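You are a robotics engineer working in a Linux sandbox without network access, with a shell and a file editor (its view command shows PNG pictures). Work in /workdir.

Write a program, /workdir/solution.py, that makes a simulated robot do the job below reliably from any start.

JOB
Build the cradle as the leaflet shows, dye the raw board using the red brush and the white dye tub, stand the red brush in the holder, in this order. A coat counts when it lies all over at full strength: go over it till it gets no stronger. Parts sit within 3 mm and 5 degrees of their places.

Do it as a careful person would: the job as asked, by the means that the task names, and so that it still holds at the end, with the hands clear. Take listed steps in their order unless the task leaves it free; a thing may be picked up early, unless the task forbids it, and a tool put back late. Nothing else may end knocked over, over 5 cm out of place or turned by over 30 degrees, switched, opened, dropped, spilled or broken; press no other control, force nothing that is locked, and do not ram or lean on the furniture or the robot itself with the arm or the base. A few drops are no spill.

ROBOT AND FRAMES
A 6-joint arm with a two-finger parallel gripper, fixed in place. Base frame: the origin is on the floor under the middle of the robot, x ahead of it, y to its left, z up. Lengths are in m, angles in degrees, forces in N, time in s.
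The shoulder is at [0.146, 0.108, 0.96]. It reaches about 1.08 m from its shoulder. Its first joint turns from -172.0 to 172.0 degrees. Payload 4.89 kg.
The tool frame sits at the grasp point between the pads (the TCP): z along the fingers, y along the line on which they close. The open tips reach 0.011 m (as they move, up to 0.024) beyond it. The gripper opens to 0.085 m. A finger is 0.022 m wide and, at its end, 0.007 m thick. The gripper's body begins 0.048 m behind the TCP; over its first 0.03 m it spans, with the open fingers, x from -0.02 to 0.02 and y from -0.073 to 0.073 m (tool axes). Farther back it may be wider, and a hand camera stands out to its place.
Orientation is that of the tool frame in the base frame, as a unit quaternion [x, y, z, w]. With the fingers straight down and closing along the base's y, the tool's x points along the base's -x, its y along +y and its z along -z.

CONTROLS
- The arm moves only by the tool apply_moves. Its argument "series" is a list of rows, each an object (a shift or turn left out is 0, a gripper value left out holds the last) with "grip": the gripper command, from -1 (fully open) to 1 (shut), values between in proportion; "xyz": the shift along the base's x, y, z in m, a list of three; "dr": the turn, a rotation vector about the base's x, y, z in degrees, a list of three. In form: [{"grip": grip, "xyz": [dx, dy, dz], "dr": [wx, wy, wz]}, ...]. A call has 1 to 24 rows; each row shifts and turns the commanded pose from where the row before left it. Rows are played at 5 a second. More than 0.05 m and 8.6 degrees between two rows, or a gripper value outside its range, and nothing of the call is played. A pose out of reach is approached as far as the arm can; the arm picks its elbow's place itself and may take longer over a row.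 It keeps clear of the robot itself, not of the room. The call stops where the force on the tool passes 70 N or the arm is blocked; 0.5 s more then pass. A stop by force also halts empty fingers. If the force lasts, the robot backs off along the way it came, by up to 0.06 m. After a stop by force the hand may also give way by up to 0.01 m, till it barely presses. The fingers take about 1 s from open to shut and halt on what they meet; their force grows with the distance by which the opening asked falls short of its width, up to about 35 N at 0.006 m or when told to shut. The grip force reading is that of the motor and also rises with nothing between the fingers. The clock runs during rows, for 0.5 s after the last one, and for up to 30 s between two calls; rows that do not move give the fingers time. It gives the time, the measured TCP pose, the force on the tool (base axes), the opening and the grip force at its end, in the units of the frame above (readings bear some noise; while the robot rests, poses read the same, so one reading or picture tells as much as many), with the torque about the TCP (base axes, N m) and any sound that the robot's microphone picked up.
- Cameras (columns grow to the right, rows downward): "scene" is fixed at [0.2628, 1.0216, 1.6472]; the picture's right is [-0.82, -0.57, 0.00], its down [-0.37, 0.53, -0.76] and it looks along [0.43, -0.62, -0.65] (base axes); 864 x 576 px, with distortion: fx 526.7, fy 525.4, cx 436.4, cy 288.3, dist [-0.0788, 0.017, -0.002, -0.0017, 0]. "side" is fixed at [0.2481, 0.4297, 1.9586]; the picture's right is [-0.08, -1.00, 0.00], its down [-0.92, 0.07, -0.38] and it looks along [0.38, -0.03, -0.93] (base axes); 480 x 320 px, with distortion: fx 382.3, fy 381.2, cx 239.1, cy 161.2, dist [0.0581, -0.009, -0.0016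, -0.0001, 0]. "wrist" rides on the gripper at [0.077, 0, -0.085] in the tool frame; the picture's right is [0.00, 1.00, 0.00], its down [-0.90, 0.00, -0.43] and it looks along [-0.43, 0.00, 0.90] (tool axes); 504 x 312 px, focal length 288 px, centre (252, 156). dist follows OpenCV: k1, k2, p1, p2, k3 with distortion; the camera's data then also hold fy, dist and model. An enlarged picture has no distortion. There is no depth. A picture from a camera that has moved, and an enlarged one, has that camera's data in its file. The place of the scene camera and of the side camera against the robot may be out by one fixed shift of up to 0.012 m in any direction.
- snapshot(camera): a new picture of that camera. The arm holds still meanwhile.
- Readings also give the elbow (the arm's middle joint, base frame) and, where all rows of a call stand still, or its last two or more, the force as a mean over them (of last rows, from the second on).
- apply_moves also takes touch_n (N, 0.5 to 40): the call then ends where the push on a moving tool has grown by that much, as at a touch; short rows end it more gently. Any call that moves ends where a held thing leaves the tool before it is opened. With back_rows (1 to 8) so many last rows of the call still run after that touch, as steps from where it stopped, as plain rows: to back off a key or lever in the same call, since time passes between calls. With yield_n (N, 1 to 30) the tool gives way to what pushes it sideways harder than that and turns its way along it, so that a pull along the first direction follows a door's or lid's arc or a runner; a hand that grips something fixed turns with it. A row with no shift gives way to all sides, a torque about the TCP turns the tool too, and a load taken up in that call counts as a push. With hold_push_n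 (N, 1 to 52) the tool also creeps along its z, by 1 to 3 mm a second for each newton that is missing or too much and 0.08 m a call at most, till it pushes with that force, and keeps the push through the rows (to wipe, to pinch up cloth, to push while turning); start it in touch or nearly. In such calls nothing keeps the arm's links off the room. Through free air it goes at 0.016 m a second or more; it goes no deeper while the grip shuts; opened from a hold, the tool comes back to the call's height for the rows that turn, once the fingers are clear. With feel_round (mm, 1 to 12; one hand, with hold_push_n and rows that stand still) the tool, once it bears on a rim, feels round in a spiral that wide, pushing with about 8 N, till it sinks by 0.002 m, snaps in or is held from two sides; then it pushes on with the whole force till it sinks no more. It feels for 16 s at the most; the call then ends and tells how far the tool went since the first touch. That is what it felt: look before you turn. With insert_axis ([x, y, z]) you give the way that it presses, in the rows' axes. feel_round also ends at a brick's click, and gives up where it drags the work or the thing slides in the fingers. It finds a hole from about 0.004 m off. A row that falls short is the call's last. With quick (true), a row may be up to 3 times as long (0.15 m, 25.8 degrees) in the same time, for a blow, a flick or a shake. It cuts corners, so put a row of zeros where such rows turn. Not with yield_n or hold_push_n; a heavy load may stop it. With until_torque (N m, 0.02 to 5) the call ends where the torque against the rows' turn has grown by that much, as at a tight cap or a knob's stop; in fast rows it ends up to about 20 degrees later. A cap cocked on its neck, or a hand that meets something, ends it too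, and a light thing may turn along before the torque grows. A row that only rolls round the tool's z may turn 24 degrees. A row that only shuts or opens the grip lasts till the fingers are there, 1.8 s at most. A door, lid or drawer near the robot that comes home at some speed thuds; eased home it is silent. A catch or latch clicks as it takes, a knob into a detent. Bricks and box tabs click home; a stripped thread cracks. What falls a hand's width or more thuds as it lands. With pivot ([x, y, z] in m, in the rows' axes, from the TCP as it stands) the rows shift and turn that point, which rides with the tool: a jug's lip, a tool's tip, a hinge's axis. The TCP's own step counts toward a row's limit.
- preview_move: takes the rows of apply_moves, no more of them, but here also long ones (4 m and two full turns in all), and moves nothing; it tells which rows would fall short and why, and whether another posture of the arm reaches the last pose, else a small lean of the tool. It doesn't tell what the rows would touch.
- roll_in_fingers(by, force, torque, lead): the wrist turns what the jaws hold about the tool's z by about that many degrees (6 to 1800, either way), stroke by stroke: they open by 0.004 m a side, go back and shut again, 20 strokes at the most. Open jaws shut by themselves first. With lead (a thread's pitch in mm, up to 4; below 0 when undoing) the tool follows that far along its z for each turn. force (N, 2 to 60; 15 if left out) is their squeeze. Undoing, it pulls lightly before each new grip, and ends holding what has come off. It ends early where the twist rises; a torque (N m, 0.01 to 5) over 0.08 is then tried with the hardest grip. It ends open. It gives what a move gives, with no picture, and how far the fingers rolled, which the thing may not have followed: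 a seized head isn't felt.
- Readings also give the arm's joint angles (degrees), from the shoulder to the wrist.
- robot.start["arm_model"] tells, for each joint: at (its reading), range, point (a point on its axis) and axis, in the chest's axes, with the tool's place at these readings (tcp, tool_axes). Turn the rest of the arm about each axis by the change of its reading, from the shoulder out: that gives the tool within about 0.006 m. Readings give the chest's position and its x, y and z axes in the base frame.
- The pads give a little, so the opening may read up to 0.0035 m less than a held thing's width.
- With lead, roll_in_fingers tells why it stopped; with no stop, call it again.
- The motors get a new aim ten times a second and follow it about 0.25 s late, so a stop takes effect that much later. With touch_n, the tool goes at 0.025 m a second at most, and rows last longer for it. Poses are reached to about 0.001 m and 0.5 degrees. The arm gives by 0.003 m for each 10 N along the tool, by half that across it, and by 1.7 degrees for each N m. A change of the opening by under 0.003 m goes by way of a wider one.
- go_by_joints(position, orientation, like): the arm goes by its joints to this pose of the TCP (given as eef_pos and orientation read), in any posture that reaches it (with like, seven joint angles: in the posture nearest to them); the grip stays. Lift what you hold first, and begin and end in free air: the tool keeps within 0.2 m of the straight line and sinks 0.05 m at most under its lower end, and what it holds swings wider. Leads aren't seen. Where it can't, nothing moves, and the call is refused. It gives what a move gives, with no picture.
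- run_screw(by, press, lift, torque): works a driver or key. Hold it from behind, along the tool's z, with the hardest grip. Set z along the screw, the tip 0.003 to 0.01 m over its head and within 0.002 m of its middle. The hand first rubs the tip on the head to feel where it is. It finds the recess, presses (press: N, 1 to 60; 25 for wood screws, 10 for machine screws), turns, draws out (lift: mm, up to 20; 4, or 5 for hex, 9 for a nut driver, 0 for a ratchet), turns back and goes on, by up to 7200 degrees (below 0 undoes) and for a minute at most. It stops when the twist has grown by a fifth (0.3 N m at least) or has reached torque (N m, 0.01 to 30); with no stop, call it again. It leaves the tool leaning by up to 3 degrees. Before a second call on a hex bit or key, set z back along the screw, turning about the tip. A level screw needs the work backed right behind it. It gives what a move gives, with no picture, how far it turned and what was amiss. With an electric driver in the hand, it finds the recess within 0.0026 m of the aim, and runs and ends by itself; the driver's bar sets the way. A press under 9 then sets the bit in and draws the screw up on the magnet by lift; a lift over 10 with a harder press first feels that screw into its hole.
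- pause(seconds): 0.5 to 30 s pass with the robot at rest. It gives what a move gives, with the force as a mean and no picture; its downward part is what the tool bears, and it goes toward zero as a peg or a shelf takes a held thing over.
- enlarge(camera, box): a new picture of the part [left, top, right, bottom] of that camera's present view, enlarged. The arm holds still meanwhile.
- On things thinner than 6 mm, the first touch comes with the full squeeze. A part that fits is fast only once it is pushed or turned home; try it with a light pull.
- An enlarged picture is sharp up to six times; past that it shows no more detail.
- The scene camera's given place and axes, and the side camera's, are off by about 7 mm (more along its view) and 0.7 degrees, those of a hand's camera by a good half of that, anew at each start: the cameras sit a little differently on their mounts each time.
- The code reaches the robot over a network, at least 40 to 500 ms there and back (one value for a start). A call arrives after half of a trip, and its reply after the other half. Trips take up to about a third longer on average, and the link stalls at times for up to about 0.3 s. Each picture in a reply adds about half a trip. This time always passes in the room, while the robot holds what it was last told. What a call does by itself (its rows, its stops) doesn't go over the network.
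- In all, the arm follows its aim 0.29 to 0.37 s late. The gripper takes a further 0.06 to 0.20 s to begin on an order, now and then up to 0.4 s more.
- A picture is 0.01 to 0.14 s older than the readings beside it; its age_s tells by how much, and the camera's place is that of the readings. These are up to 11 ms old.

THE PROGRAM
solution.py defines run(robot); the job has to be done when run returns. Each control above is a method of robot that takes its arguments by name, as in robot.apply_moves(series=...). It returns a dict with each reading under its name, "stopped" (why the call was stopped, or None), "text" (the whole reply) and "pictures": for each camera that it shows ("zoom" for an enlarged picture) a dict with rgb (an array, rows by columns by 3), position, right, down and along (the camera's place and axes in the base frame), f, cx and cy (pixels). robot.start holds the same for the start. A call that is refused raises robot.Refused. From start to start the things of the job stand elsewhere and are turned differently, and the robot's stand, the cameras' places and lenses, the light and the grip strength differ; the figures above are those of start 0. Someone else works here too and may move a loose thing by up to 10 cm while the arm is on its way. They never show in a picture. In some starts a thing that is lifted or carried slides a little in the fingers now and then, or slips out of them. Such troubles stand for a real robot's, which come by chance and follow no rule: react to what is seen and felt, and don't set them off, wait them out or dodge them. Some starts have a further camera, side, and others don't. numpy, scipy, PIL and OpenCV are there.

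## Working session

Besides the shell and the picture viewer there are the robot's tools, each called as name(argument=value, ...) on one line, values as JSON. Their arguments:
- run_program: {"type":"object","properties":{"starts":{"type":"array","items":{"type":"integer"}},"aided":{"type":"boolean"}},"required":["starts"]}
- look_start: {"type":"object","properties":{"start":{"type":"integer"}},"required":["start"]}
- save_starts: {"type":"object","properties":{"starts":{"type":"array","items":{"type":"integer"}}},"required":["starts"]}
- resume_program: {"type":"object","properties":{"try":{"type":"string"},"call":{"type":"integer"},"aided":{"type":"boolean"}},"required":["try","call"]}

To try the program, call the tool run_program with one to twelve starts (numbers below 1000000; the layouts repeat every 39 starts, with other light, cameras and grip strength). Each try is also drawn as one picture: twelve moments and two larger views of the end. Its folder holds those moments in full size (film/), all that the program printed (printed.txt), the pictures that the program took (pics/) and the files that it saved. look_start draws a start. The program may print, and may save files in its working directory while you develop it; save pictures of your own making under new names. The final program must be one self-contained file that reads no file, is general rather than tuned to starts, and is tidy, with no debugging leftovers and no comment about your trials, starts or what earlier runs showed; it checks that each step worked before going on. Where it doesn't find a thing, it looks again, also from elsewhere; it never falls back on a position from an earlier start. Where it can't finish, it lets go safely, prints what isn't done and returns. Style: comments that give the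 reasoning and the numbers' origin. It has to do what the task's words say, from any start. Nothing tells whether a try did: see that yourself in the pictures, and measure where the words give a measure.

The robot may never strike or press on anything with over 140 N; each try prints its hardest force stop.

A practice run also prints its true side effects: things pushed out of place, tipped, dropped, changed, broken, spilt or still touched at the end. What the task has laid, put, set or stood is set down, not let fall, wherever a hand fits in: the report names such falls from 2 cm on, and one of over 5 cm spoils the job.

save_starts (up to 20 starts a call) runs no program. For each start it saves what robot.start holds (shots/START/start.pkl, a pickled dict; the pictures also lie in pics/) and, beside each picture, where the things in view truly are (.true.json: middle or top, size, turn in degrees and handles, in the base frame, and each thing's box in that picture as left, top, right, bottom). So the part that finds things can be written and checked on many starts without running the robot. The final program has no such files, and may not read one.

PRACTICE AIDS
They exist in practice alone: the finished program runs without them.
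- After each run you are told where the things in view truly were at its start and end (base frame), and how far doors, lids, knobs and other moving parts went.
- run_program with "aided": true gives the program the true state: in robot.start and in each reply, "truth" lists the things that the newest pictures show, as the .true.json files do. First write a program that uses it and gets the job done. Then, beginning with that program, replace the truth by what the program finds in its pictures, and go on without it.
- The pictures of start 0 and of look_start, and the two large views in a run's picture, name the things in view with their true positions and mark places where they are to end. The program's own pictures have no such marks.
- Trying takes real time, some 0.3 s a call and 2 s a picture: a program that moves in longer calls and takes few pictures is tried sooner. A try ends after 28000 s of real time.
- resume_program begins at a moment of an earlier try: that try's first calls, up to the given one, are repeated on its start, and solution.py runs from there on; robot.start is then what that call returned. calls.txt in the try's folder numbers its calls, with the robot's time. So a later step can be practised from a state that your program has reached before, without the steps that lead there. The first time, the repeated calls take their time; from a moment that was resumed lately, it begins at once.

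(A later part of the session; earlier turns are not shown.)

View /workdir/dev/s.png

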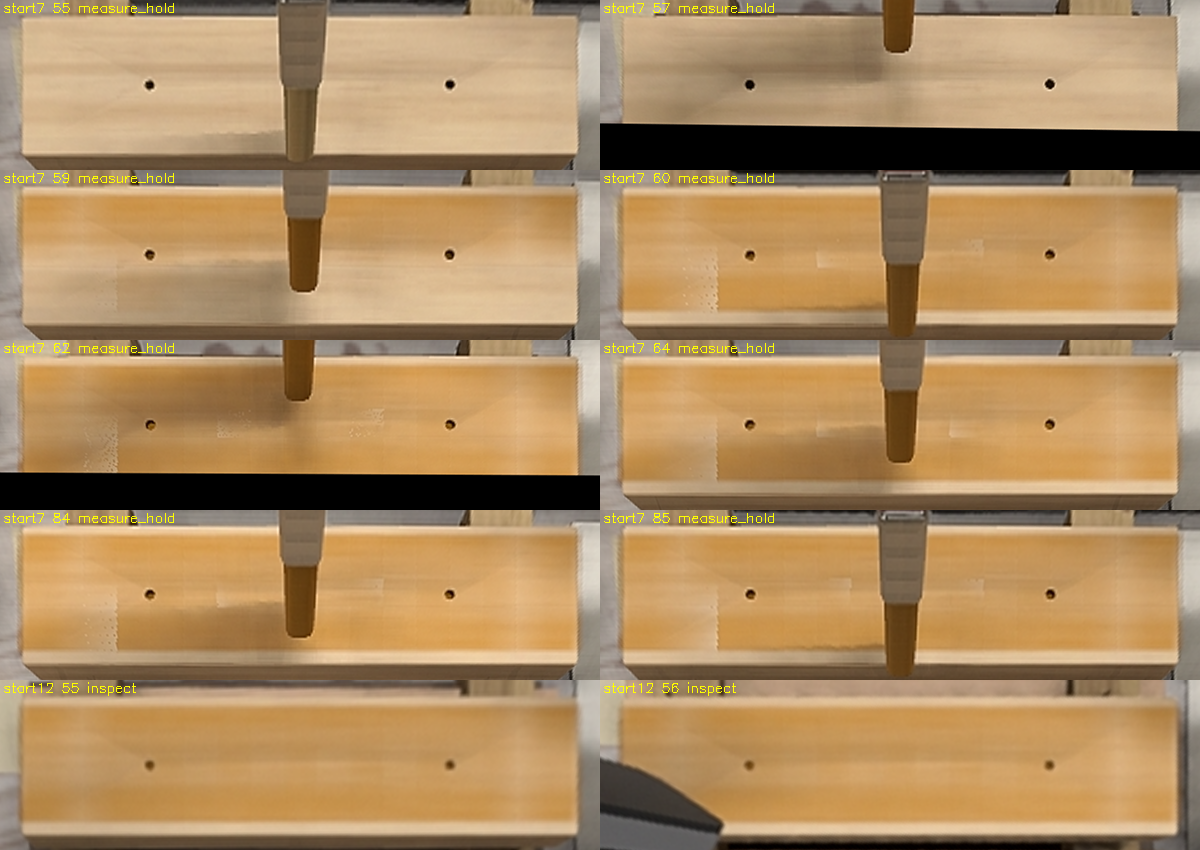

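```bash
cd /workdir; ls; ls dev dev/src; wc -l dev/src/*.py; cat dev/src/10_geometry.py dev/src/20_shapes.py
```

```text
dev
pics
runs
shots
solution.py
start0
dev:
ba.py
base0.py
base1.py
build.py
coat.py
cols.py
dims.py
ed.py
lf.py
lg.py
m0.png
m12.png
m18.png
m2.py
m6.png
meas.py
mem.txt
mk.py
mm.sh
mont.py
o1.txt
o2.txt
pc.py
pl.py
pr.sh
rb.py
rect.py
s.png
s2.png
s23.png
sheet.py
src
t1.py
t2.py
t3.py
t4.py
t5.py
tb.py
tb2.py
tb3.py
tb4.py
tg.py
tl.py
tl2.py
tplan.py
ts.py
ts2.py
tv.py
tv2.py
tv3.py

dev/src:
10_geometry.py
20_shapes.py
30_arm.py
35_eye.py
40_plan.py
50_scout.py
60_hand.py
70_job.py
80_run.py
90_aided.py
90_dev.py
91_track.py
92_wander.py
93_brush.py
94_lane.py
   103 dev/src/10_geometry.py
   114 dev/src/20_shapes.py
   149 dev/src/30_arm.py
   231 dev/src/35_eye.py
   253 dev/src/40_plan.py
   248 dev/src/50_scout.py
   154 dev/src/60_hand.py
   241 dev/src/70_job.py
    13 dev/src/80_run.py
   171 dev/src/90_aided.py
    56 dev/src/90_dev.py
    14 dev/src/91_track.py
     9 dev/src/92_wander.py
    29 dev/src/93_brush.py
     8 dev/src/94_lane.py
  1793 total
import functools
import itertools

import cv2
import numpy as np
from scipy.spatial.transform import Rotation

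MM = 0.001
inv = np.linalg.inv


class Trouble(Exception):
    """A step did not work; the text says which and how."""


class Lost(Trouble):
    """The thing that was held is no longer in the fingers."""


# ---------------------------------------------------------------- geometry
# A pose is a 4 x 4 matrix. A box is the 4 x 4 matrix that maps the cube [-1, 1]^3 onto it,
# so that `pose @ boxes` moves boxes.

def pose(position=(0, 0, 0), turn=(0, 0, 0)):
    """Pose from a position and a rotation vector in degrees; rows of them give a stack of poses."""
    result = np.zeros(np.broadcast_shapes(np.shape(position), np.shape(turn))[:-1] + (4, 4))
    result[..., :3, :3] = Rotation.from_rotvec(turn, degrees=True).as_matrix()
    result[..., :3, 3] = position
    result[..., 3, 3] = 1
    return result


def flat(position, yaw):
    return pose(position, np.multiply.outer(yaw, (0, 0, 1)))


def raised(frame, height):
    return pose((0, 0, height)) @ frame


def apply(frame, points):
    moved = np.atleast_2d(points) @ np.swapaxes(frame[..., :3, :3], -1, -2) + frame[..., None, :3, 3]
    return moved if np.ndim(points) > 1 else moved[..., 0, :]


def turn_of(frame):
    return Rotation.from_matrix(frame[:3, :3]).as_rotvec(degrees=True)


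def yaw_of(frame):
    return np.degrees(np.arctan2(frame[1, 0], frame[0, 0]))


def wrap(angle):
    return (angle + 180) % 360 - 180


def unit(vectors):
    return vectors / np.maximum(np.linalg.norm(vectors, axis=-1, keepdims=True), 1e-12)


def boxes(*spans):
    """Boxes from spans (x0, x1, y0, y1, z0, z1) in mm."""
    spans = np.reshape(spans, (-1, 3, 2)) * MM
    result = np.tile(np.eye(4), (len(spans), 1, 1))
    result[:, range(3), range(3)] = abs(spans[:, :, 1] - spans[:, :, 0]) / 2
    result[:, :3, 3] = spans.mean(axis=2)
    return result


def gaps(these, those):
    """For each of these boxes a lower bound of its distance to all of those (separating axes)."""
    apart = those[None, :, :3, 3] - these[:, None, :3, 3]
    extent = abs(these[:, :3, :3]).sum(2)[:, None] + abs(those[:, :3, :3]).sum(2)[None]
    gap = (abs(apart) - extent).max(2)
    i, j = np.nonzero(gap < 0.04)  # farther pairs need no closer test
    a, b = these[i, :3, :3], those[j, :3, :3]
    edges_a, edges_b = a.transpose(0, 2, 1), b.transpose(0, 2, 1)
    crossed = np.cross(edges_a[:, :, None], edges_b[:, None]).reshape(-1, 9, 3)
    axes = unit(np.concatenate([edges_a, edges_b, crossed], axis=1))
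    along = abs(axes @ apart[i, j, :, None])[..., 0] - abs(axes @ a).sum(2) - abs(axes @ b).sum(2)
    along[np.linalg.norm(axes, axis=2) < 0.5] = -np.inf  # parallel edges give no axis
    gap[i, j] = np.maximum(gap[i, j], along.max(1))
    return gap.min(1)


def blocked(eye, points, solid):
    """Which points are hidden from the eye by one of the boxes."""
    to_cube = inv(solid)
    origin = apply(to_cube, eye)
    ray = np.einsum("bij,nj->nbi", to_cube[:, :3, :3], points - eye) + 1e-12
    one, other = (-1 - origin) / ray, (1 - origin) / ray
    enter, leave = np.minimum(one, other).max(2), np.maximum(one, other).min(2)
    return ((enter < np.minimum(leave, 1)) & (leave > 0)).any(1)


def swollen(solid, by):
    """The boxes, larger by that much on every side."""
    result = solid.copy()
    result[:, :3, :3] *= 1 + by / np.linalg.norm(solid[:, :3, :3], axis=1, keepdims=True)
    return result


# ---------------------------------------------------------------- the things
# Sizes were measured in calibrated pictures. A tint gives the ranges of hue (degrees), saturation and
# lightness of a material against the bench's white (see View); shading hardly changes the hue.
PLATE_BROWN = (33, 52), (0.11, 0.23), (-1.5, -0.35)
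BEARER_PINK = (41, 53), (0.18, 0.6), (-2.0, 0.4)
BOARD_YELLOW = (55, 72), (0.17, 0.75), (-1.3, 0.4)  # raw or dyed
BAR_OLIVE = (53, 70), (0.21, 0.48), (-1.9, -0.12)
PRINT_BROWN = (35, 70), (0.10, 0.55), (-2.5, -0.5)
RED = (-12, 22), (0.3, 3.0), (-4.0, -0.2)
FILLET = 0.001  # all edges are rounded by about this radius


def inside(points, solid):
    return (abs(apply(inv(solid), points)) < 1).all(2).any(0)


def edges_of(solid, spacing):
    """Points on the outer edges of a union of boxes, with the normals of the two faces at each."""
    found = []
    for box, along, a, b in itertools.product(solid, range(3), (-1, 1), (-1, 1)):
        half, first, second = (box[:3, (along + k) % 3] for k in range(3))
        step = spacing if np.linalg.norm(half) > 0.03 else spacing / 2  # short edges are worth more
        count = max(int(2 * np.linalg.norm(half) / step), 1)
        for s in (np.arange(count) + 0.5) * 2 / count - 1:
            found.append([box[:3, 3] + s * half + a * first + b * second,
                          unit(a * first), unit(b * second)])
    point, one, other = np.transpose(found, (1, 0, 2))
    seam = inside(point + 1e-4 * (one - other), solid) | inside(point + 1e-4 * (other - one), solid)
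    return np.array(found)[~seam]


def circle(radius, height, count):
    angle = np.arange(count) * 2 * np.pi / count
    return np.column_stack([radius * np.cos(angle), radius * np.sin(angle), np.full(count, height)])


class Shape:
    """A kind of thing: origin in the middle of its foot, x along it, z up; spans in mm."""

    def __init__(self, name, tint, spans, extras=(), tinted=slice(None), spacing=0.005):
        self.name, self.tint = name, tint
        self.enough = 0.5  # the share of its edges that pictures must bear out; a true fit has about 0.8
        self.solid = boxes(*spans)
        self.hull = boxes(*spans, *extras)  # with pins and nails, which are too thin to outline
        self.edges = edges_of(self.solid, spacing)
        reach = abs(self.solid[:, :3, :3]).sum(2) + abs(self.solid[:, :3, 3])
        self.size = reach.max(0) * (2, 2, 1)
        self.middle = pose((0, 0, self.size[2] / 2))
        # The search by colour probes just inside and just outside the edges of what bears the tint.
        probes = edges_of(self.solid[tinted], spacing)
        probes = probes[np.random.default_rng(0).permutation(len(probes))[:60]]
        outward = (probes[:, 1] + probes[:, 2]) * np.minimum(self.solid[0].diagonal()[:3], 0.003)
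        self.core, self.shell = probes[:, 0] - outward, probes[:, 0] + 1.3 * outward
        self.core[::4] = (self.core[::4] + self.solid[tinted][:, :3, 3].mean(0)) / 2


def mirrored(*spans):
    return [(side * x0, side * x1, *rest) for x0, x1, *rest in spans for side in (-1, 1)]


PLATE = Shape("plate", PLATE_BROWN, [(-130, 130, -72, 72, 0, 8)],
              mirrored((56, 64, 38, 46, 8, 23), (56, 64, -46, -38, 8, 23)))
PLATE.hull = PLATE.hull[1:]  # its dowels alone: the planner counts the plate itself to the bench
BEARER = Shape("bearer", BEARER_PINK, [(-125, 125, -11.9, 11.9, 0, 15), (-79, 79, -11.9, 11.9, 15, 22.8)]
               + mirrored((110.7, 125, -11.9, 11.9, 15, 22.8)))
BAR = Shape("nail bar", BAR_OLIVE, [(-68, 68, -14.9, 14.9, 5, 18), (-29, 29, -14.9, 14.9, 0, 5)]
            + mirrored((55, 68, -14.9, 14.9, 0, 5)), [(-38, 38, -7, 7, 18, 36)])
NAILS = MM * np.array([(x, 6 if x % 24 == 0 else -6, z) for x in range(-36, 37, 12) for z in (23, 27, 31)])
BOARD = Shape("board", BOARD_YELLOW, [(-111.8, 111.8, -27.9, 27.9, 0, 15.8)])
HOLDER = Shape("holder", BAR_OLIVE, mirrored((16.5, 30, -21, 21, 0, 61))
               + [(-16.5, 16.5, 8.5, 21, 0, 61), (-16.5, 16.5, -21, -8.5, 0, 61)])

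# The brush lies flat in its own frame: handle, ferrule, bristles. The handle's outline is then widened to its profile.
BRUSH = Shape("red brush", RED, [(-16, 82.5, -5, 5, 0.2, 11.8), (-44, -16, -13.5, 13.5, 0.2, 11.8), (-82.5, -44, -13, 13, 1.2, 10.8)],
              [(-16, 0, -12, 12, 0, 12), (0, 82.5, -7.5, 7.5, 0, 12)], tinted=slice(1))
for _points in (BRUSH.edges[:, 0], BRUSH.core, BRUSH.shell):
    _points[:, 1] *= np.interp(_points[:, 0] / MM, (-15.9, -5, 10, 54, 82.5), (12, 12, 5.7, 7.7, 5.2), left=5) / 5
BRUSH.enough = 0.38  # it is rounder than its model
TIP = (-0.0825, 0, 0.006)
ON_TIP = pose(turn=(0, -90, 0)) @ pose(np.negative(TIP))  # the brush upright on its bristles
IN_HOLDER = flat((0, 0, 0.004), 90) @ ON_TIP

# The tub is round: it shows as a disc of dye, 40 mm in radius and 38 mm high, inside a white rim of 44 mm.
TUB = Shape("white dye tub", RED, [(-28, 28, -28, 28, 0, 38)])
TUB.hull = np.concatenate([TUB.solid, flat((0, 0, 0), np.arange(0, 360, 45)) @ boxes((40, 44, -18, 18, 0, 56))])
TUB.edges = np.concatenate([np.stack([circle(radius, 0.056, 48), circle(0, 1, 48), circle(side, 0, 48)], axis=1)
                            for radius, side in ((0.044, 1), (0.040, -1))])
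TUB.core = np.concatenate([circle(0.035, 0.056, 24), circle(0.015, 0.056, 8)])
TUB.shell = circle(0.046, 0.056, 24)

# The leaflet is known by its dark view "from above"; its frame lies in the sheet, which leans back on a stand.
LEAFLET = Shape("leaflet", PRINT_BROWN, [(75, 197, 35, 102, -0.2, 0), (-211, 211, 0, 306, -1, -0.5)],
                [(-211, 211, 0, 306, -60, 0)], tinted=slice(1))
PROPPED = pose(turn=(75, 0, 0))


class Thing:
    def __init__(self, shape, frame):
        self.shape, self.frame = shape, frame
        self.unsure = False  # it may no longer be where it was last seen

    @property
    def place(self):
        return self.frame[:3, 3]

    @property
    def centre(self):
        return apply(self.frame, self.shape.middle[:3, 3])

    @property
    def hull(self):
        return self.frame @ self.shape.hull
```

```bash
cd /workdir; cat dev/src/30_arm.py
```

```text
# ---------------------------------------------------------------- the arm
DOWN = pose(turn=(0, 180, 0))  # fingers down, closing along y, camera on the robot's side
WIDE_OPEN = 0.085
ROW_SHIFT, ROW_TURN = 0.04, 7.5  # per row, under the limits of 0.05 m and 8.6 degrees


def fingertip(opening):
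    """How far the tips reach past the TCP: they swing on links 57 mm long, from 11 to 24 mm."""
    link = 0.05715
    return 0.024 - link + np.sqrt(link ** 2 - (opening / 2 - 0.0055) ** 2)


def hand_boxes(opening):
    """The hand's outline in the tool frame, from the figures given and from pictures of it."""
    half, tip = opening / 2 / MM, fingertip(opening) / MM
    spans = [(-20, 20, -45, 45, -100, -48), (-40, 40, -40, 40, -300, -78),  # palm, body and wrist
             (-57, 99, -15, 15, -135, -82)]  # camera, its strut and the plug opposite
    # Each finger hangs on a slanting link, 16 mm thick, from its heel up to the knuckle.
    heel, knuckle = np.array([half + 25, tip - 51]), np.array([57 + 0.17 * half, -63 - 0.55 * half])
    slant = np.degrees(np.arctan2(knuckle[0] - heel[0], heel[1] - knuckle[1]))
    length = np.linalg.norm(knuckle - heel)
    side = np.concatenate([
        boxes((-11, 11, half, half + 14, tip - 42, tip), (-19, 19, half, half + 22, -50, tip - 42),
              (-15, 15, 0, knuckle[0] + 6, -100, knuckle[1])),
        pose((0, *heel * MM), (slant, 0, 0)) @ boxes((-15, 15, -8, 8, -length - 6, 6))])
    return np.concatenate([boxes(*spans), side, flat((0, 0, 0), 180) @ side])


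class Arm:
    """Moves the tool through poses.

    The tool drifts a few millimetres off its commanded pose as it travels, but its reading is true.
    So every move starts from the reading, and fine work goes in short steps that each correct the last.
    """

    def __init__(self, robot):
        self.robot = robot
        self.reading = robot.start
        self.last = self.tool  # where the latest call began
        self.holding = 0  # the width of what is held
        model = robot.start["arm_model"]
        point, axis = np.array(model["point"]), np.array(model["axis"])

        def link(a, b):
            return np.linalg.norm(np.cross(point[b] - point[a], axis[1]))

        self.shoulder = point[0] + robot.start["chest position"]
        self.length = link(1, 3) + link(3, 4)
        self.side_offset = (point[5] - point[0]) @ axis[1]
        self.wrist_offset = (point[5] - point[6]) @ axis[5]
        self.hand_length = (model["tcp"] - point[5]) @ axis[6]
        self.roll_limit = model["range"][6][1]

    @property
    def tool(self):
        turn = Rotation.from_quat(self.reading["orientation"]).as_rotvec(degrees=True)
        return pose(self.reading["eef_pos"], turn)

    @property
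    def opening(self):
        return self.reading["gripper_width"]

    @property
    def force(self):
        return np.array(self.reading["ft_force"])

    def posture(self, tools):
        """Shoulder heading, forearm end and wrist roll for tool poses, in closed form."""
        centre = tools[:, :3, 3] - self.hand_length * tools[:, :3, 2] - self.shoulder
        distance = np.hypot(centre[:, 0], centre[:, 1])
        heading = (np.arctan2(centre[:, 1], centre[:, 0])
                   - np.arcsin(np.minimum(self.side_offset / distance, 1)))
        left = np.column_stack([-np.sin(heading), np.cos(heading), 0 * heading])
        outward = unit(np.cross(tools[:, :3, 2], left))
        forearm_end = centre - self.wrist_offset * outward - self.side_offset * left
        roll = np.arctan2((outward * tools[:, :3, 1]).sum(1), -(outward * tools[:, :3, 0]).sum(1))
        return np.degrees(heading), forearm_end, np.degrees(roll)

    def spare_reach(self, tools):
        """How much farther the arm could stretch at each pose; below 0 it does not get there."""
        _, forearm_end, roll = self.posture(np.reshape(tools, (-1, 4, 4)))
        spare = self.length - np.linalg.norm(forearm_end, axis=1)
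        return np.where(abs(roll) < self.roll_limit - 4, spare, -1.0)

    def line(self, start, end, step=ROW_SHIFT):
        """Poses on a straight line, a row apart, turning the way that the last joint allows."""
        ends = np.array([start, end])
        heading, _, roll = self.posture(ends)
        # The turn is split into a yaw and a lean, so that what is held level stays level.
        # The yaw is unwrapped by the joint's angle.
        spin = Rotation.from_matrix((ends @ DOWN)[:, :3, :3])
        quat = spin.as_quat()
        yaw = np.degrees(2 * np.arctan2(quat[:, 2], quat[:, 3]))
        yaw = heading - roll + wrap(yaw - heading + roll)
        lean = (Rotation.from_euler("z", -yaw[:, None], degrees=True) * spin).as_rotvec(degrees=True)
        angle = abs(yaw[1] - yaw[0]) + np.linalg.norm(lean[1] - lean[0])
        shift = end[:3, 3] - start[:3, 3]
        rows = int(np.ceil(max(np.linalg.norm(shift) / step, angle / ROW_TURN, 1)))
        s = np.arange(1, rows + 1)[:, None] / rows
        return list(flat(start[:3, 3] + s * shift, yaw[0] + s[:, 0] * (yaw[1] - yaw[0]))
                    @ pose(turn=lean[0] + s * (lean[1] - lean[0])) @ DOWN)

    def play(self, rows, **options):
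        """Plays rows; returns whether they ended at a touch that was asked for."""
        self.last = self.tool
        self.reading = self.robot.apply_moves(series=rows, **options)
        stop = self.reading["stopped"] or ""
        touched = "as much as was asked" in stop
        if stop and not touched:
            self.reading = self.robot.pause(seconds=1)  # lets the fingers close up if they are empty
        if self.opening < self.holding - 0.006:
            self.holding = 0
            raise Lost("it slipped out of the fingers")
        if stop and not touched:
            raise Trouble(f"the arm was stopped: {stop}")
        return touched

    def follow(self, path, **options):
        """Runs through the poses; returns whether that ended at a touch."""
        while len(path):
            stretch = [self.tool] + self.line(self.tool, path[0], 0.048) + list(path[1:])
            stretch, path = stretch[:23], stretch[23:]
            rows = [{"xyz": (b[:3, 3] - a[:3, 3]).tolist(), "dr": turn_of(b @ inv(a)).tolist()}
                    for a, b in zip(stretch, stretch[1:])]
            if self.play(rows + [{}, {}], **options):  # the still rows let it come to rest
                return True
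        return False

    def straight(self, end, step=ROW_SHIFT, **options):
        return self.follow(self.line(self.tool, end, step), **options)

    def settle(self, target, within=0.0007):
        """Corrects the pose till it is that close to the target; each move jitters by 0.4 mm."""
        for _ in range(4):
            off = target @ inv(self.tool)
            if abs(target - self.tool)[:3, 3].max() < within and np.linalg.norm(turn_of(off)) < 0.25:
                break
            self.straight(target)

    def creep(self, target, step, touch):
        """Goes to the target in corrected steps; returns whether it touched something on the way."""
        return any(self.straight(waypoint, touch_n=touch) for waypoint in self.line(self.tool, target, step))

    def grip(self, opening):
        """Sets the fingers to that opening; 0 shuts them with the full force."""
        self.holding = 0
        self.play([{"grip": float(np.clip(1 - 2 * opening / WIDE_OPEN, -1, 1))}])
```

```bash
cd /workdir; cat dev/src/35_eye.py
```

```text
# ---------------------------------------------------------------- seeing
# How far a fit may move a thing: shifts (m) and turns (degrees) about its middle, along the base's axes.
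SLIDING = np.array([0.010, 0.010, 0, 0, 0, 5])
FLOATING = np.array([0.010, 0.010, 0.010, 0, 0, 5])
TUMBLING = np.array([0.010, 0.010, 0.010, 5, 5, 5])
MOUNT_ERROR = np.array([0.003, 0.003, 0.006, 0.4, 0.4, 0.4])  # as the robot's data sheet gives it
CORNERS = np.array(list(itertools.product((-1, 1), repeat=3)))


def colours(rgb):
    """log(R / G), log(G / B) and log lightness: a colour cast only shifts them."""
    logs = np.log(cv2.GaussianBlur(rgb.astype(np.float32), (0, 0), 0.8) + 4)
    return np.dstack([logs[..., 0] - logs[..., 1], logs[..., 1] - logs[..., 2], logs.mean(2)])


def sample(image, pixels):
    """The image's values at those (column, row) places; NaN outside it."""
    flat_pixels = pixels.reshape(-1, 2).astype(np.float32)
    padded = np.resize(flat_pixels, (len(flat_pixels) // 1000 + 1, 1000, 2))  # remap wants short rows
    values = cv2.remap(image, padded, None, cv2.INTER_LINEAR, borderValue=(np.nan,) * 4)
    return values.reshape(-1, *image.shape[2:])[:len(flat_pixels)].reshape(pixels.shape[:-1] + image.shape[2:])


def camera_of(picture):
    axes = Rotation.from_matrix(np.column_stack([picture["right"], picture["down"], picture["along"]]))
    return pose(picture["position"], axes.as_rotvec(degrees=True))


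class View:
    """A picture from the hand's camera, with the fingers blanked out."""

    def __init__(self, eye, picture, opening):
        self.eye, self.rgb = eye, picture["rgb"]
        self.given = camera_of(picture)
        self.focal = picture["f"]
        self.centre = np.array([picture["cx"], picture["cy"]]) - 0.5
        fingers = np.zeros(self.rgb.shape[:2], np.uint8)
        for corners in apply(inv(eye.mount) @ hand_boxes(opening)[3:], CORNERS):
            if corners[:, 2].min() > 0.005:
                cv2.fillConvexPoly(fingers, cv2.convexHull(self.pixels(corners).astype(np.int32)), 1)
        self.blank = np.where(cv2.dilate(fingers, np.ones((7, 7))), np.nan, 0).astype(np.float32)
        self.colour = colours(self.rgb) + self.blank[..., None]
        # For edges: lightness and two colour differences, weighted to show wood against a grey as clearly.
        mix = np.array([[1, 1, 1], [6, -6, 0], [0, 6, -6]], np.float32) / 3
        self.signal = cv2.GaussianBlur(self.rgb.astype(np.float32), (0, 0), 0.6) @ mix.T + self.blank[..., None]
        self.maps = {}

    @property
    def camera(self):
        return self.given @ self.eye.correction

    def pixels(self, seen):
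        return self.focal * seen[..., :2] / np.maximum(seen[..., 2:], 1e-3) + self.centre

    def project(self, points):
        return self.pixels(apply(inv(self.camera), points))

    def likeness(self, tint):
        """For each pixel, from 0 to 1, how well it fits a tint."""
        if tint not in self.maps:
            red, yellow, lightness = np.moveaxis(self.colour - self.eye.white, 2, 0)
            values = np.degrees(np.arctan2(yellow, red)), np.hypot(red, yellow), lightness
            self.maps[tint] = np.prod([np.clip(0.5 + np.minimum(value - low, high - value) / soft, 0, 1)
                                       for value, (low, high), soft in zip(values, tint, (6, 0.05, 0.3))], axis=0)
        return self.maps[tint]

    def outline(self, shape, frame, covers):
        """The edge points in sight, in the shape's frame; their tangents; and which have the background beside them."""
        eye = apply(inv(frame), self.camera[:3, 3])
        point, one, other = shape.edges.transpose(1, 0, 2)
        tangent, sight = np.cross(one, other), unit(eye - point)
        facing = np.column_stack([(one * sight).sum(1), (other * sight).sum(1)])
        rim = facing.min(1) < 0
        # The two edges of a face that shows as a sliver (a face is some 12 mm high) run into each other.
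        sliver = np.where(rim, facing.max(1), facing.min(1)) * 0.012 * self.focal / np.linalg.norm(eye - point, axis=1)
        keep = (facing.max(1) > 0) & (sliver > np.where(rim, 1.2, 2.4))
        keep &= abs((tangent * sight).sum(1)) < 0.95
        outward = unit(np.cross(tangent, sight))
        outward *= np.sign((outward * (one + other)).sum(1))[:, None]
        outward[~rim] = unit(one + other)[~rim]
        keep[keep] = ~blocked(eye, (point + 3e-4 * (one + other))[keep], np.concatenate([shape.solid, inv(frame) @ covers]))
        return (point + FILLET * (outward - one - other))[keep], tangent[keep], outward[keep], rim[keep]

    def find_edges(self, shape, frame, covers, reach):
        """Searches across each edge point, `reach` pixels either way, for the strongest step in the picture.

        Gives the points, their normals in the picture, the steps' places along these, and their strengths.
        """
        point, tangent, outward, rim = self.outline(shape, frame, covers)
        at = self.project(apply(frame, point))
        along = unit(self.project(apply(frame, point + MM * tangent)) - at)
        normal = along[:, ::-1] * (1, -1)
        normal *= np.sign(((self.project(apply(frame, point + MM * outward)) - at) * normal).sum(1))[:, None]
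        offsets = np.arange(-reach - 1.5, reach + 1.6, 0.5)
        across = at[:, None] + offsets[:, None] * normal[:, None]
        profile = np.mean([sample(self.signal, across + s * along[:, None]) for s in (-1, 0, 1)], axis=0)
        step = np.linalg.norm(profile[:, 2:] - profile[:, :-2], axis=2) / (profile[:, :, :1].mean(1) + 20)
        peak = (step[:, 1:-1] >= step[:, :-2]) & (step[:, 1:-1] > step[:, 2:])
        # At a rim the thing's tint should end; elsewhere any step counts, the nearer the better.
        like = np.nan_to_num(sample(self.likeness(shape.tint), across))
        ends = np.clip(like[:, :-4] - like[:, 4:], 0, 1) * rim[:, None]
        merit = np.sqrt(step[:, 1:-1]) * peak * (1 + 2 * ends) * np.exp(-0.5 * (offsets[2:-2] / (reach + 0.5)) ** 2)
        seen = np.nonzero(np.isfinite(step).all(1))[0]
        best = merit[seen].argmax(1)
        before, top, after = (step[seen, best + k] for k in range(3))
        shift = offsets[best + 2] + 0.25 * np.clip((after - before) / (2 * top - before - after + 1e-9), -1, 1)
        strength = np.clip(top / 0.05, 0, 1) ** 2 * peak[seen, best]  # grain and noise make steps of about 0.01
        return point[seen], normal[seen], (at[seen] * normal[seen]).sum(1) + shift, strength


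class Eye:
    """Finds things in views: roughly by their tint, then finely by their edges."""

    def __init__(self, robot, arm):
        self.robot, self.arm = robot, arm
        self.given_mount = inv(arm.tool) @ camera_of(robot.start["pictures"]["wrist"])
        self.correction = np.eye(4)
        self.white = np.zeros(3, np.float32)
        self.random = np.random.default_rng(0)

    @property
    def mount(self):
        return self.given_mount @ self.correction

    def look(self):
        return View(self, self.robot.snapshot(camera="wrist")["pictures"]["wrist"], self.arm.opening)

    def balance(self, views):
        """Takes the bench, the largest light and nearly grey area, for white."""
        colour = np.concatenate([view.colour.reshape(-1, 3) for view in views])
        grey = colour[np.hypot(colour[:, 0], colour[:, 1]) < 0.22]
        self.white = np.median(grey[grey[:, 2] > np.percentile(grey[:, 2], 60)], axis=0)
        for view in views:
            view.maps.clear()

    def tinted(self, tint, views, points):
        """From 0 to 1, how well all views that see a point agree that it has the tint; NaN if none sees it."""
        logs = np.log(0.1 + 0.9 * np.array([sample(view.likeness(tint), view.project(points)) for view in views]))
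        count = np.isfinite(logs).sum(0)
        return np.where(count, (np.exp(np.nansum(logs, axis=0) / np.maximum(count, 1)) - 0.1) / 0.9, np.nan)

    def match(self, shape, views, frames):
        """Near 1 for poses with the tint inside the outline and not around it."""
        core, shell = (self.tinted(shape.tint, views, apply(frames, probes)) for probes in (shape.core, shape.shell))
        return np.nan_to_num(core, nan=0.3).mean(-1) - 0.7 * np.nan_to_num(shell, nan=0.3).mean(-1)

    @staticmethod
    def nudged(shape, frame, change, pivot=None):
        """The pose shifted along and turned about the pivot's axes; by default the base's, at its middle."""
        if pivot is None:
            pivot = pose(apply(frame, shape.core.mean(0)))
        return pivot @ pose(change[..., :3], change[..., 3:]) @ inv(pivot) @ frame

    def climb(self, shape, views, frames, give, pivot=None):
        """Lets the best-matching of the poses climb, each by itself; gives those that end apart, best first."""
        score = np.concatenate([self.match(shape, views, part) for part in np.array_split(frames, 10)])
        frames = frames[np.argsort(-score)]
        # Of nearly equal poses only the best goes on, so that one look-alike cannot crowd out the thing.
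        cells = np.round(np.column_stack([frames[:, :3, 3] / (3 * give[:3].max()), 2 * frames[:, :3, 0]]))
        frames = frames[np.sort(np.unique(cells, axis=0, return_index=True)[1])[:40]]
        for scale in np.geomspace(1.2, 0.1, 12):
            change = self.random.normal(size=(len(frames), 16, 6)) * give * scale
            change[:, 0] = 0
            tries = np.array([self.nudged(shape, frame, steps, pivot) for frame, steps in zip(frames, change)])
            score = self.match(shape, views, tries)
            frames, score = tries[range(len(frames)), score.argmax(1)], score.max(1)
        distinct = []
        for frame in frames[np.argsort(-score)]:
            if all(np.linalg.norm(frame[:3, 3] - other[:3, 3]) > 0.008 for other in distinct):
                distinct.append(frame)
        return distinct

    def fit(self, shape, frame, views, give, covers, reach=4, pivot=None, calibrate=False):
        """Fits the shape's edges to the views; gives the pose and the share of edges that the views bear out.

        With `calibrate` the camera's place on the hand is fitted along with it.
        """
        scale = np.concatenate([give, MOUNT_ERROR * calibrate])
        free = np.nonzero(scale)[0]
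        covers, before = swollen(covers, 0.0015), self.correction

        def placed(x):
            self.correction = before @ pose((x * scale)[6:9], (x * scale)[9:])
            return self.nudged(shape, frame, (x * scale)[:6], pivot)

        def misses(x):
            moved = placed(x)
            return np.concatenate([(view.project(apply(moved, point)) * normal).sum(1) - found
                                   for view, (point, normal, found, _) in zip(views, edges)])

        x = np.zeros(12)
        for pixels in (reach, reach, max(reach / 2, 2), 2, 1.5):
            edges = [view.find_edges(shape, placed(x), covers, pixels) for view in views]
            strength = np.concatenate([edge[3] for edge in edges])
            if len(strength) < 12:
                return placed(0 * x), 0.0
            miss = misses(x)
            slopes = np.column_stack([(misses(x + 0.01 * np.eye(12)[k]) - miss) / 0.01 for k in free])
            step = np.zeros(len(free))
            for tolerance in pixels * np.array([1, 0.5, 0.33, 0.33]):
                # Neighbouring points err alike, so each counts as if it were good to only a pixel.
                weighted = slopes.T * strength / (1 + ((miss + slopes @ step) / tolerance) ** 2)
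                step = -np.linalg.solve(weighted @ slopes + np.eye(len(free)), weighted @ miss + x[free])
            x[free] += step
        # An edge is borne out if it lies within about 0.8 pixels or, close up, within 0.5 mm.
        slack = np.concatenate([
            np.maximum(0.8, 0.0005 * view.focal / np.linalg.norm(apply(frame, edge[0]) - view.camera[:3, 3], axis=1))
            for view, edge in zip(views, edges)])
        return placed(x), float(np.mean(strength * np.exp(-0.5 * (misses(x) / slack) ** 2)))

    def track(self, shape, frame, views, give, covers, reach, pivot=None):
        """A fit that also tries poses farther off than the edges lead, unless it is plainly right."""
        fits = [self.fit(shape, frame, views, give, covers, reach, pivot)]
        if fits[0][1] < 0.7:
            starts = self.nudged(shape, frame, 2 * give * self.random.standard_t(3, (3000, 6)).clip(-6, 6), pivot)
            for start in self.climb(shape, views, starts, give, pivot)[:4]:
                moved, borne = self.fit(shape, start, views, give, covers, reach, pivot)
                fits.append((moved, borne - 0.1))  # it has to be clearly better to count
        return max(fits, key=lambda fit: fit[1])

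    def nails_shown(self, frame, views, covers):
        """How much darker than their surroundings the places are where a bar at this pose has its nails."""
        dark = []
        for view in views:
            points = apply(frame, NAILS)
            points = points[~blocked(view.camera[:3, 3], points, np.concatenate([frame @ BAR.solid, covers]))]
            thin = cv2.morphologyEx(colours(view.rgb)[..., 2], cv2.MORPH_BLACKHAT, np.ones((7, 7)))
            dark += list(sample(thin + view.blank, view.project(points)))
        return np.nansum(dark) / len(NAILS) / len(views)
```

```bash
cd /workdir; cat dev/src/40_plan.py
```

```text
# ---------------------------------------------------------------- planning
HOVER = 0.05  # the open hand comes in this far above a grasp: over the tallest part (36 mm)
LIFT = 0.022  # parts are carried low, so that one that slips has little way to fall
PLAY = 0.010  # the fingers come down this much wider than what they take


def about_length(shape, angle):
    """A turn of a shape about its own long axis."""
    return shape.middle @ pose(turn=(angle, 0, 0)) @ inv(shape.middle)


def lowest(solid):
    return (solid[..., 2, 3] - abs(solid[..., 2, :3]).sum(-1)).min(-1)


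def highest(solid):
    return (solid[..., 2, 3] + abs(solid[..., 2, :3]).sum(-1)).max(-1)


def squared(frame):
    """The pose, turned about its origin till its most upright axis is quite upright."""
    up = frame[2, :3]
    axis = frame[:3, abs(up).argmax()] * np.sign(up[abs(up).argmax()])
    turn = Rotation.align_vectors([(0, 0, 1)], [axis])[0].as_rotvec(degrees=True)
    return pose(frame[:3, 3], turn) @ pose(-frame[:3, 3]) @ frame


def resting(shape, frame, level):
    """The pose, raised or lowered till the shape touches that level."""
    return raised(frame, level - lowest(frame @ shape.hull))


class Grasp:
    """The tool's pose in a part's frame, the width between the pads, and what speaks against it."""

    def __init__(self, frame=None, width=0, cost=np.inf, roll=0):
        self.frame, self.width, self.cost, self.roll = frame, width, cost, roll


class Planner:
    """Chooses grasps, viewpoints and routes that the arm reaches and that touch nothing."""

    def __init__(self, arm, eye):
        self.arm, self.eye = arm, eye
        self.things = []
        self.fixtures = boxes((0, 2000, -2000, 2000, 0, 1))
        self.origin, self.bench, self.front = np.eye(4), 0.0, 0.0

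    def lay_out(self, plate):
        """Takes the plate's frame (y toward the robot) for the bench's.

        Behind the plate the bench is cluttered, so that part of it counts as one obstacle in two steps.
        Bench and plate lie 10 mm too low here, as the fingertips work 3 mm over them; see floor().
        """
        self.origin, self.bench = plate, plate[2, 3]
        self.fixtures = plate @ boxes((-1500, 1000, -1000, 300, -100, -10), (-130, 130, -72, 72, -10, -2),
                                      (-1500, 1000, -1000, -95, 0, 40), (-1500, 1000, -1000, -210, 0, 150))

    def floor(self, tools):
        """The height of bench or plate under each of the tool poses."""
        local = apply(inv(self.origin), tools[:, :3, 3])
        return self.bench + PLATE.size[2] * (abs(local[:, :2]) < PLATE.size[:2] / 2 + 0.04).all(1)

    def obstacles(self, *without):
        return np.concatenate([self.fixtures] + [thing.hull for thing in self.things if thing not in without])

    def room(self, tools, moving, obstacles):
        """Clearance at each tool pose, of the boxes that ride with it and of the forearm's end."""
        tools = np.reshape(tools, (-1, 4, 4))
        joint = np.tile(boxes((-65, 65) * 3), (len(tools), 1, 1))
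        joint[:, :3, 3] = self.arm.posture(tools)[1] + self.arm.shoulder
        placed = np.concatenate([tools[:, None] @ moving, joint[:, None]], axis=1)
        return gaps(placed.reshape(-1, 4, 4), obstacles).reshape(len(tools), -1).min(1)

    @staticmethod
    def detours(start, end):
        """Ways between two poses: straight, or higher up and nearer to the robot, turning early, late or evenly."""
        a, b = start[:3, 3], end[:3, 3]
        yield [start, end]
        for rise, back in itertools.product((0, 0.01, 0.02, 0.035, 0.05, 0.08, 0.12, 0.2, 0.3), (0, 0.02, 0.04, 0.07, 0.11, 0.22)):
            z, x = max(a[2], b[2]) + rise, min(a[0], b[0]) - back
            for xa, xb in ((a[0] - back, b[0] - back), (x, x)):
                up, above, early, late = start.copy(), end.copy(), end.copy(), start.copy()
                up[:3, 3] = early[:3, 3] = xa, a[1], z
                above[:3, 3] = late[:3, 3] = xb, b[1], z
                yield from ([start, up, above, end], [start, early, above, end], [start, up, late, end],
                            [start, up, early, above, end], [start, up, late, above, end])

    def drawback(self, way, load):
        """What speaks against a way. A load may slip, so it is kept low, back from the bench's edge and off the tub."""
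        path = apply(np.array(way), np.zeros(3) if load is None else load)
        legs = np.linalg.norm(np.diff(path, axis=0), axis=1)
        cost = legs.sum() + 0.02 * len(way) + 3 * path[1:, 2].max()
        if load is None:
            return cost
        outward = apply(inv(self.origin), path)[:, 1]
        tub = next(thing for thing in self.things if thing.shape is TUB)
        over_tub = np.linalg.norm(np.linspace(path[:-1], path[1:], 20)[..., :2] - tub.place[:2], axis=2) < 0.065
        return cost + 50 * (outward.max() - max(self.front - 0.06, outward[0], outward[-1])).clip(0) + 4 * over_tub.mean(0) @ legs

    def route(self, end, moving, obstacles, load=None):
        """Poses from here to `end` along the best way that keeps clear; `load` is a held thing's middle in the tool frame."""
        start = self.arm.tool
        a, b = start[:3, 3], end[:3, 3]
        options = sorted(self.detours(start, end), key=lambda way: self.drawback(way, load))
        at_ends = self.room([start, end], moving, obstacles)
        reach = min(0.008, self.arm.spare_reach([start, end]).min() - MM)
        best_slack, best = -0.010, None
        for way in options:
            fine = np.array([t for p, q in zip(way, way[1:]) for t in self.arm.line(p, q, 0.015)])
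            if self.arm.spare_reach(fine).min() < reach:
                continue
            # 16 mm cover the drift and a slide in the fingers; close to the ends less has to do.
            from_ends = np.linalg.norm(fine[:, None, :3, 3] - [a, b], axis=2)
            wanted = np.minimum((at_ends - MM + 0.1 * from_ends).min(1), 0.016)
            room = self.room(fine, moving, obstacles)
            if (room - wanted).min() > best_slack and room.min() > min(0.002, at_ends.min() - MM):
                best_slack, best = (room - wanted).min(), way
            if best_slack >= 0:
                break
        if best is None:
            raise Trouble("found no clear route")
        # A still row at each corner lets the arm catch up with its aim.
        return [t for p, q in zip(best, best[1:]) for t in self.arm.line(p, q, ROW_SHIFT if load is None else 0.03) + [q]]

    def viewpoint(self, target, distance, yaw, moving, tilt=(0, 0)):
        """A tool pose whose camera looks at `target`.

        The view is straight down (or tilted as asked) where the arm can; else it leans toward the robot.
        """
        ray = self.eye.mount[:3, :3] @ unit(np.array([0, -0.05, 1]))  # a little clear of the fingers
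        upright = pose(turn=(0, np.degrees(np.arctan2(-ray[0], ray[2])), 0)) @ DOWN
        outward = unit((target - self.arm.shoulder) * (1, 1, 0))
        options = sorted(itertools.product(range(0, 51, 5), (0, -15, 15, -30, 30, -60, 60, -90, 90), (1, 1.25, 1.6)),
                         key=lambda o: o[0] + abs(o[1]) / 2 + 60 * (o[2] - 1))
        for lean, spin, farther in options:
            tool = (pose(target, lean * np.cross((0, 0, -1), outward)) @ pose(turn=(*tilt, 0))
                    @ flat((0, 0, 0), yaw + spin) @ upright @ pose(-self.eye.mount[:3, 3] - ray * distance * farther))
            if self.arm.spare_reach(tool)[0] > 0.02 and self.room(tool, moving, self.obstacles())[0] > 0.025:
                return tool
        raise Trouble("found no place to look from")

    @functools.cache
    def grasps(self, shape):
        """For each of a part's four long faces: the width across it, grasps from that side, their costs."""
        families = []
        for face in range(4):
            width, height = shape.size[1:] if face % 2 == 0 else shape.size[:0:-1]
            offsets = np.linspace(-1, 1, 9) * shape.size[0] / 4
            if shape is BAR:  # between the bearers or outside them; from the side, past the nails
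                offsets = np.array([-64, -12, -8, -4, 0, 4, 8, 12, 64] if face % 2 == 0 else [-60, 60]) * MM
            if shape is BRUSH:  # on the thick of its handle
                offsets, width, height = np.linspace(0.025, 0.055, 4), min(width, 0.017), min(height, 0.017)
            tip = fingertip(width)
            toward = pose((0, 0, shape.size[2] / 2), (90 * face, 0, 0))
            frames, costs = [], []
            for side, lean in itertools.product((0, 180), range(-75, 76, 5)):
                sin, cos = np.sin(np.radians(lean)), np.cos(np.radians(lean))
                turn = flat((0, 0, 0), side) @ pose(turn=(0, lean, 0)) @ DOWN
                # Either the pads' middle lies on the part's axis, or, for a part that lies on something,
                # their lowest corner stays 3 or 8 mm over its far face.
                deepest = tip * cos + 0.011 * abs(sin) - height / 2
                for above, past, cost in ((0.005 * cos, 0.005, 0), (deepest + 0.003, 0.014, 0.5), (deepest + 0.008, 0.014, 2)):
                    for offset in offsets:
                        frames.append(toward @ pose((offset - past * turn[0, 2], 0, above)) @ turn)
                        costs.append(cost + (abs(offset - 0.045) / 0.03 + (75 - abs(lean)) / 50 + (width > 0.015)
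                                             if shape is BRUSH else abs(offset) / 0.03 + (lean / 45) ** 2))
            frames = np.array(frames)
            # A slide along the part shows only if the camera sees one of its cross edges.
            across = (abs(shape.edges[:, 1:] @ toward[:3, 1]).max(1) < 0.5) & (
                (shape.edges[:, 1:] @ toward[:3, 2]).max(1) > 0.5)
            seen = np.array([apply(camera, shape.edges[across, 0]) for camera in inv(frames @ self.eye.mount)])
            down, far = seen[..., 1] / seen[..., 2], seen[..., 2]
            in_view = ((down > -0.46) & (down < 0.3) & (far < (0.25 if shape is BRUSH else 0.16))).any(1)
            hand = hand_boxes(width + PLAY)
            clear = gaps((frames[:, None] @ hand).reshape(-1, 4, 4), shape.hull).reshape(len(frames), -1).min(1)
            keep = clear > (0.003 if shape is not BRUSH else -0.001)
            families.append((width, frames[keep], (np.array(costs) + 4 * ~in_view)[keep]))
        return families

    def strain(self, tools, opening, obstacles, steep=0.45):
        """Cost of working at these poses: it grows as clearance or reach run short."""
        hand = hand_boxes(opening)
        reach = np.minimum(self.arm.spare_reach(tools), self.arm.spare_reach(raised(tools, HOVER)))
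        cost = np.full(len(tools), np.inf)
        usable = (lowest(tools[:, None] @ hand) > self.floor(tools) + 0.0015) & (reach > 0.003) & (tools[:, 2, 2] < -steep)
        if usable.any():
            room = np.min([self.room(raised(tools[usable], up), hand, obstacles) for up in (0, HOVER)], axis=0)
            cost[usable] = np.where(room > MM, np.maximum(0.010 - room, 0) / 0.003, np.inf)
        return cost + np.maximum(0.02 - reach, 0) / 0.006

    def ways_to_take(self, part, frame, rolls=(0, -5, 5)):
        """The grasps that are possible with the part at that pose, cheapest first.

        Beside the leaflet the knuckles need room, so the hand may come down rolled a few degrees
        about the part's length; the part turns flush with the pads as they shut.
        """
        found = []
        for (width, frames, costs), roll in itertools.product(self.grasps(part.shape), rolls):
            tools = frame @ about_length(part.shape, roll) @ frames
            total = costs + abs(roll) / 3 + self.strain(tools, width + PLAY, self.obstacles(part))
            found += [Grasp(frames[i], width, total[i], roll) for i in np.nonzero(np.isfinite(total))[0]]
        return sorted(found, key=lambda grasp: grasp.cost)

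    def best_for(self, part, grasps, goals):
        """The cheapest of the grasps once holding the part at each of the goals is counted in."""
        best = Grasp()
        for width in {grasp.width for grasp in grasps}:
            group = [grasp for grasp in grasps if grasp.width == width]
            frames = np.array([grasp.frame for grasp in group])
            total = np.array([grasp.cost for grasp in group]) + np.mean(
                [self.strain(goal @ frames, width + PLAY, self.obstacles(part)) for goal in goals], axis=0)
            total += np.linalg.norm(turn_of(goals[0] @ inv(part.frame))) / 360  # the less turning the better
            if total.min() < best.cost:
                chosen = group[np.argmin(total)]
                best = Grasp(chosen.frame, width, total.min(), chosen.roll)
        return best

    def spots(self, part, rests, toward):
        """Free places on the bench for a part, in any of those postures, the nearest on the way first."""
        shape, obstacles = part.shape, self.obstacles(part)[1:]
        grid = [(u, v, 0) for u in np.arange(-0.5, 0.45, 0.03) for v in np.arange(-0.03, self.front, 0.03)]
        places = apply(self.origin, grid)
        way = np.linalg.norm(places - part.place, axis=1) + 0.5 * np.linalg.norm(places - toward, axis=1)
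        for place in places[np.argsort(way)]:
            for yaw, rest in itertools.product(range(0, 360, 45), rests):
                spot = resting(shape, flat(place, yaw_of(self.origin) + yaw) @ rest @ inv(shape.middle), self.bench)
                corners = apply(inv(self.origin) @ spot @ shape.hull, CORNERS)
                if corners[..., 1].max() < self.front - 0.015 and gaps(spot @ shape.hull, obstacles).min() > 0.02:
                    yield spot

    def by_way_of(self, part, grasps, goals):
        """A grasp and a place to set the part down, from which a second grasp takes it to one of the goals.

        A part that lies on the wrong face has to stand on its end in between: the hand can turn it
        by a quarter about the line between the pads, but not about its length.
        """
        face = part.frame[2, :3] @ goals[0][2, :3] > 0.7
        rests = [np.eye(4)] if face else [pose(turn=(0, 90, 0)), pose(turn=(0, -90, 0))]
        best, best_spot, tried = Grasp(), None, 0
        for spot in itertools.islice(self.spots(part, rests, goals[0][:3, 3]), 400):
            first = self.best_for(part, grasps, [spot])
            if first.cost + 1 < best.cost:
                onward = self.ways_to_take(part, spot, rolls=(0,))
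                first.cost += min(self.best_for(part, onward, [goal]).cost for goal in goals)
                tried += 1
                if first.cost < best.cost:
                    best, best_spot = first, spot
            if best.cost < 3 + tried / 4:  # the longer the search, the less choosy
                break
        return best, best_spot
```

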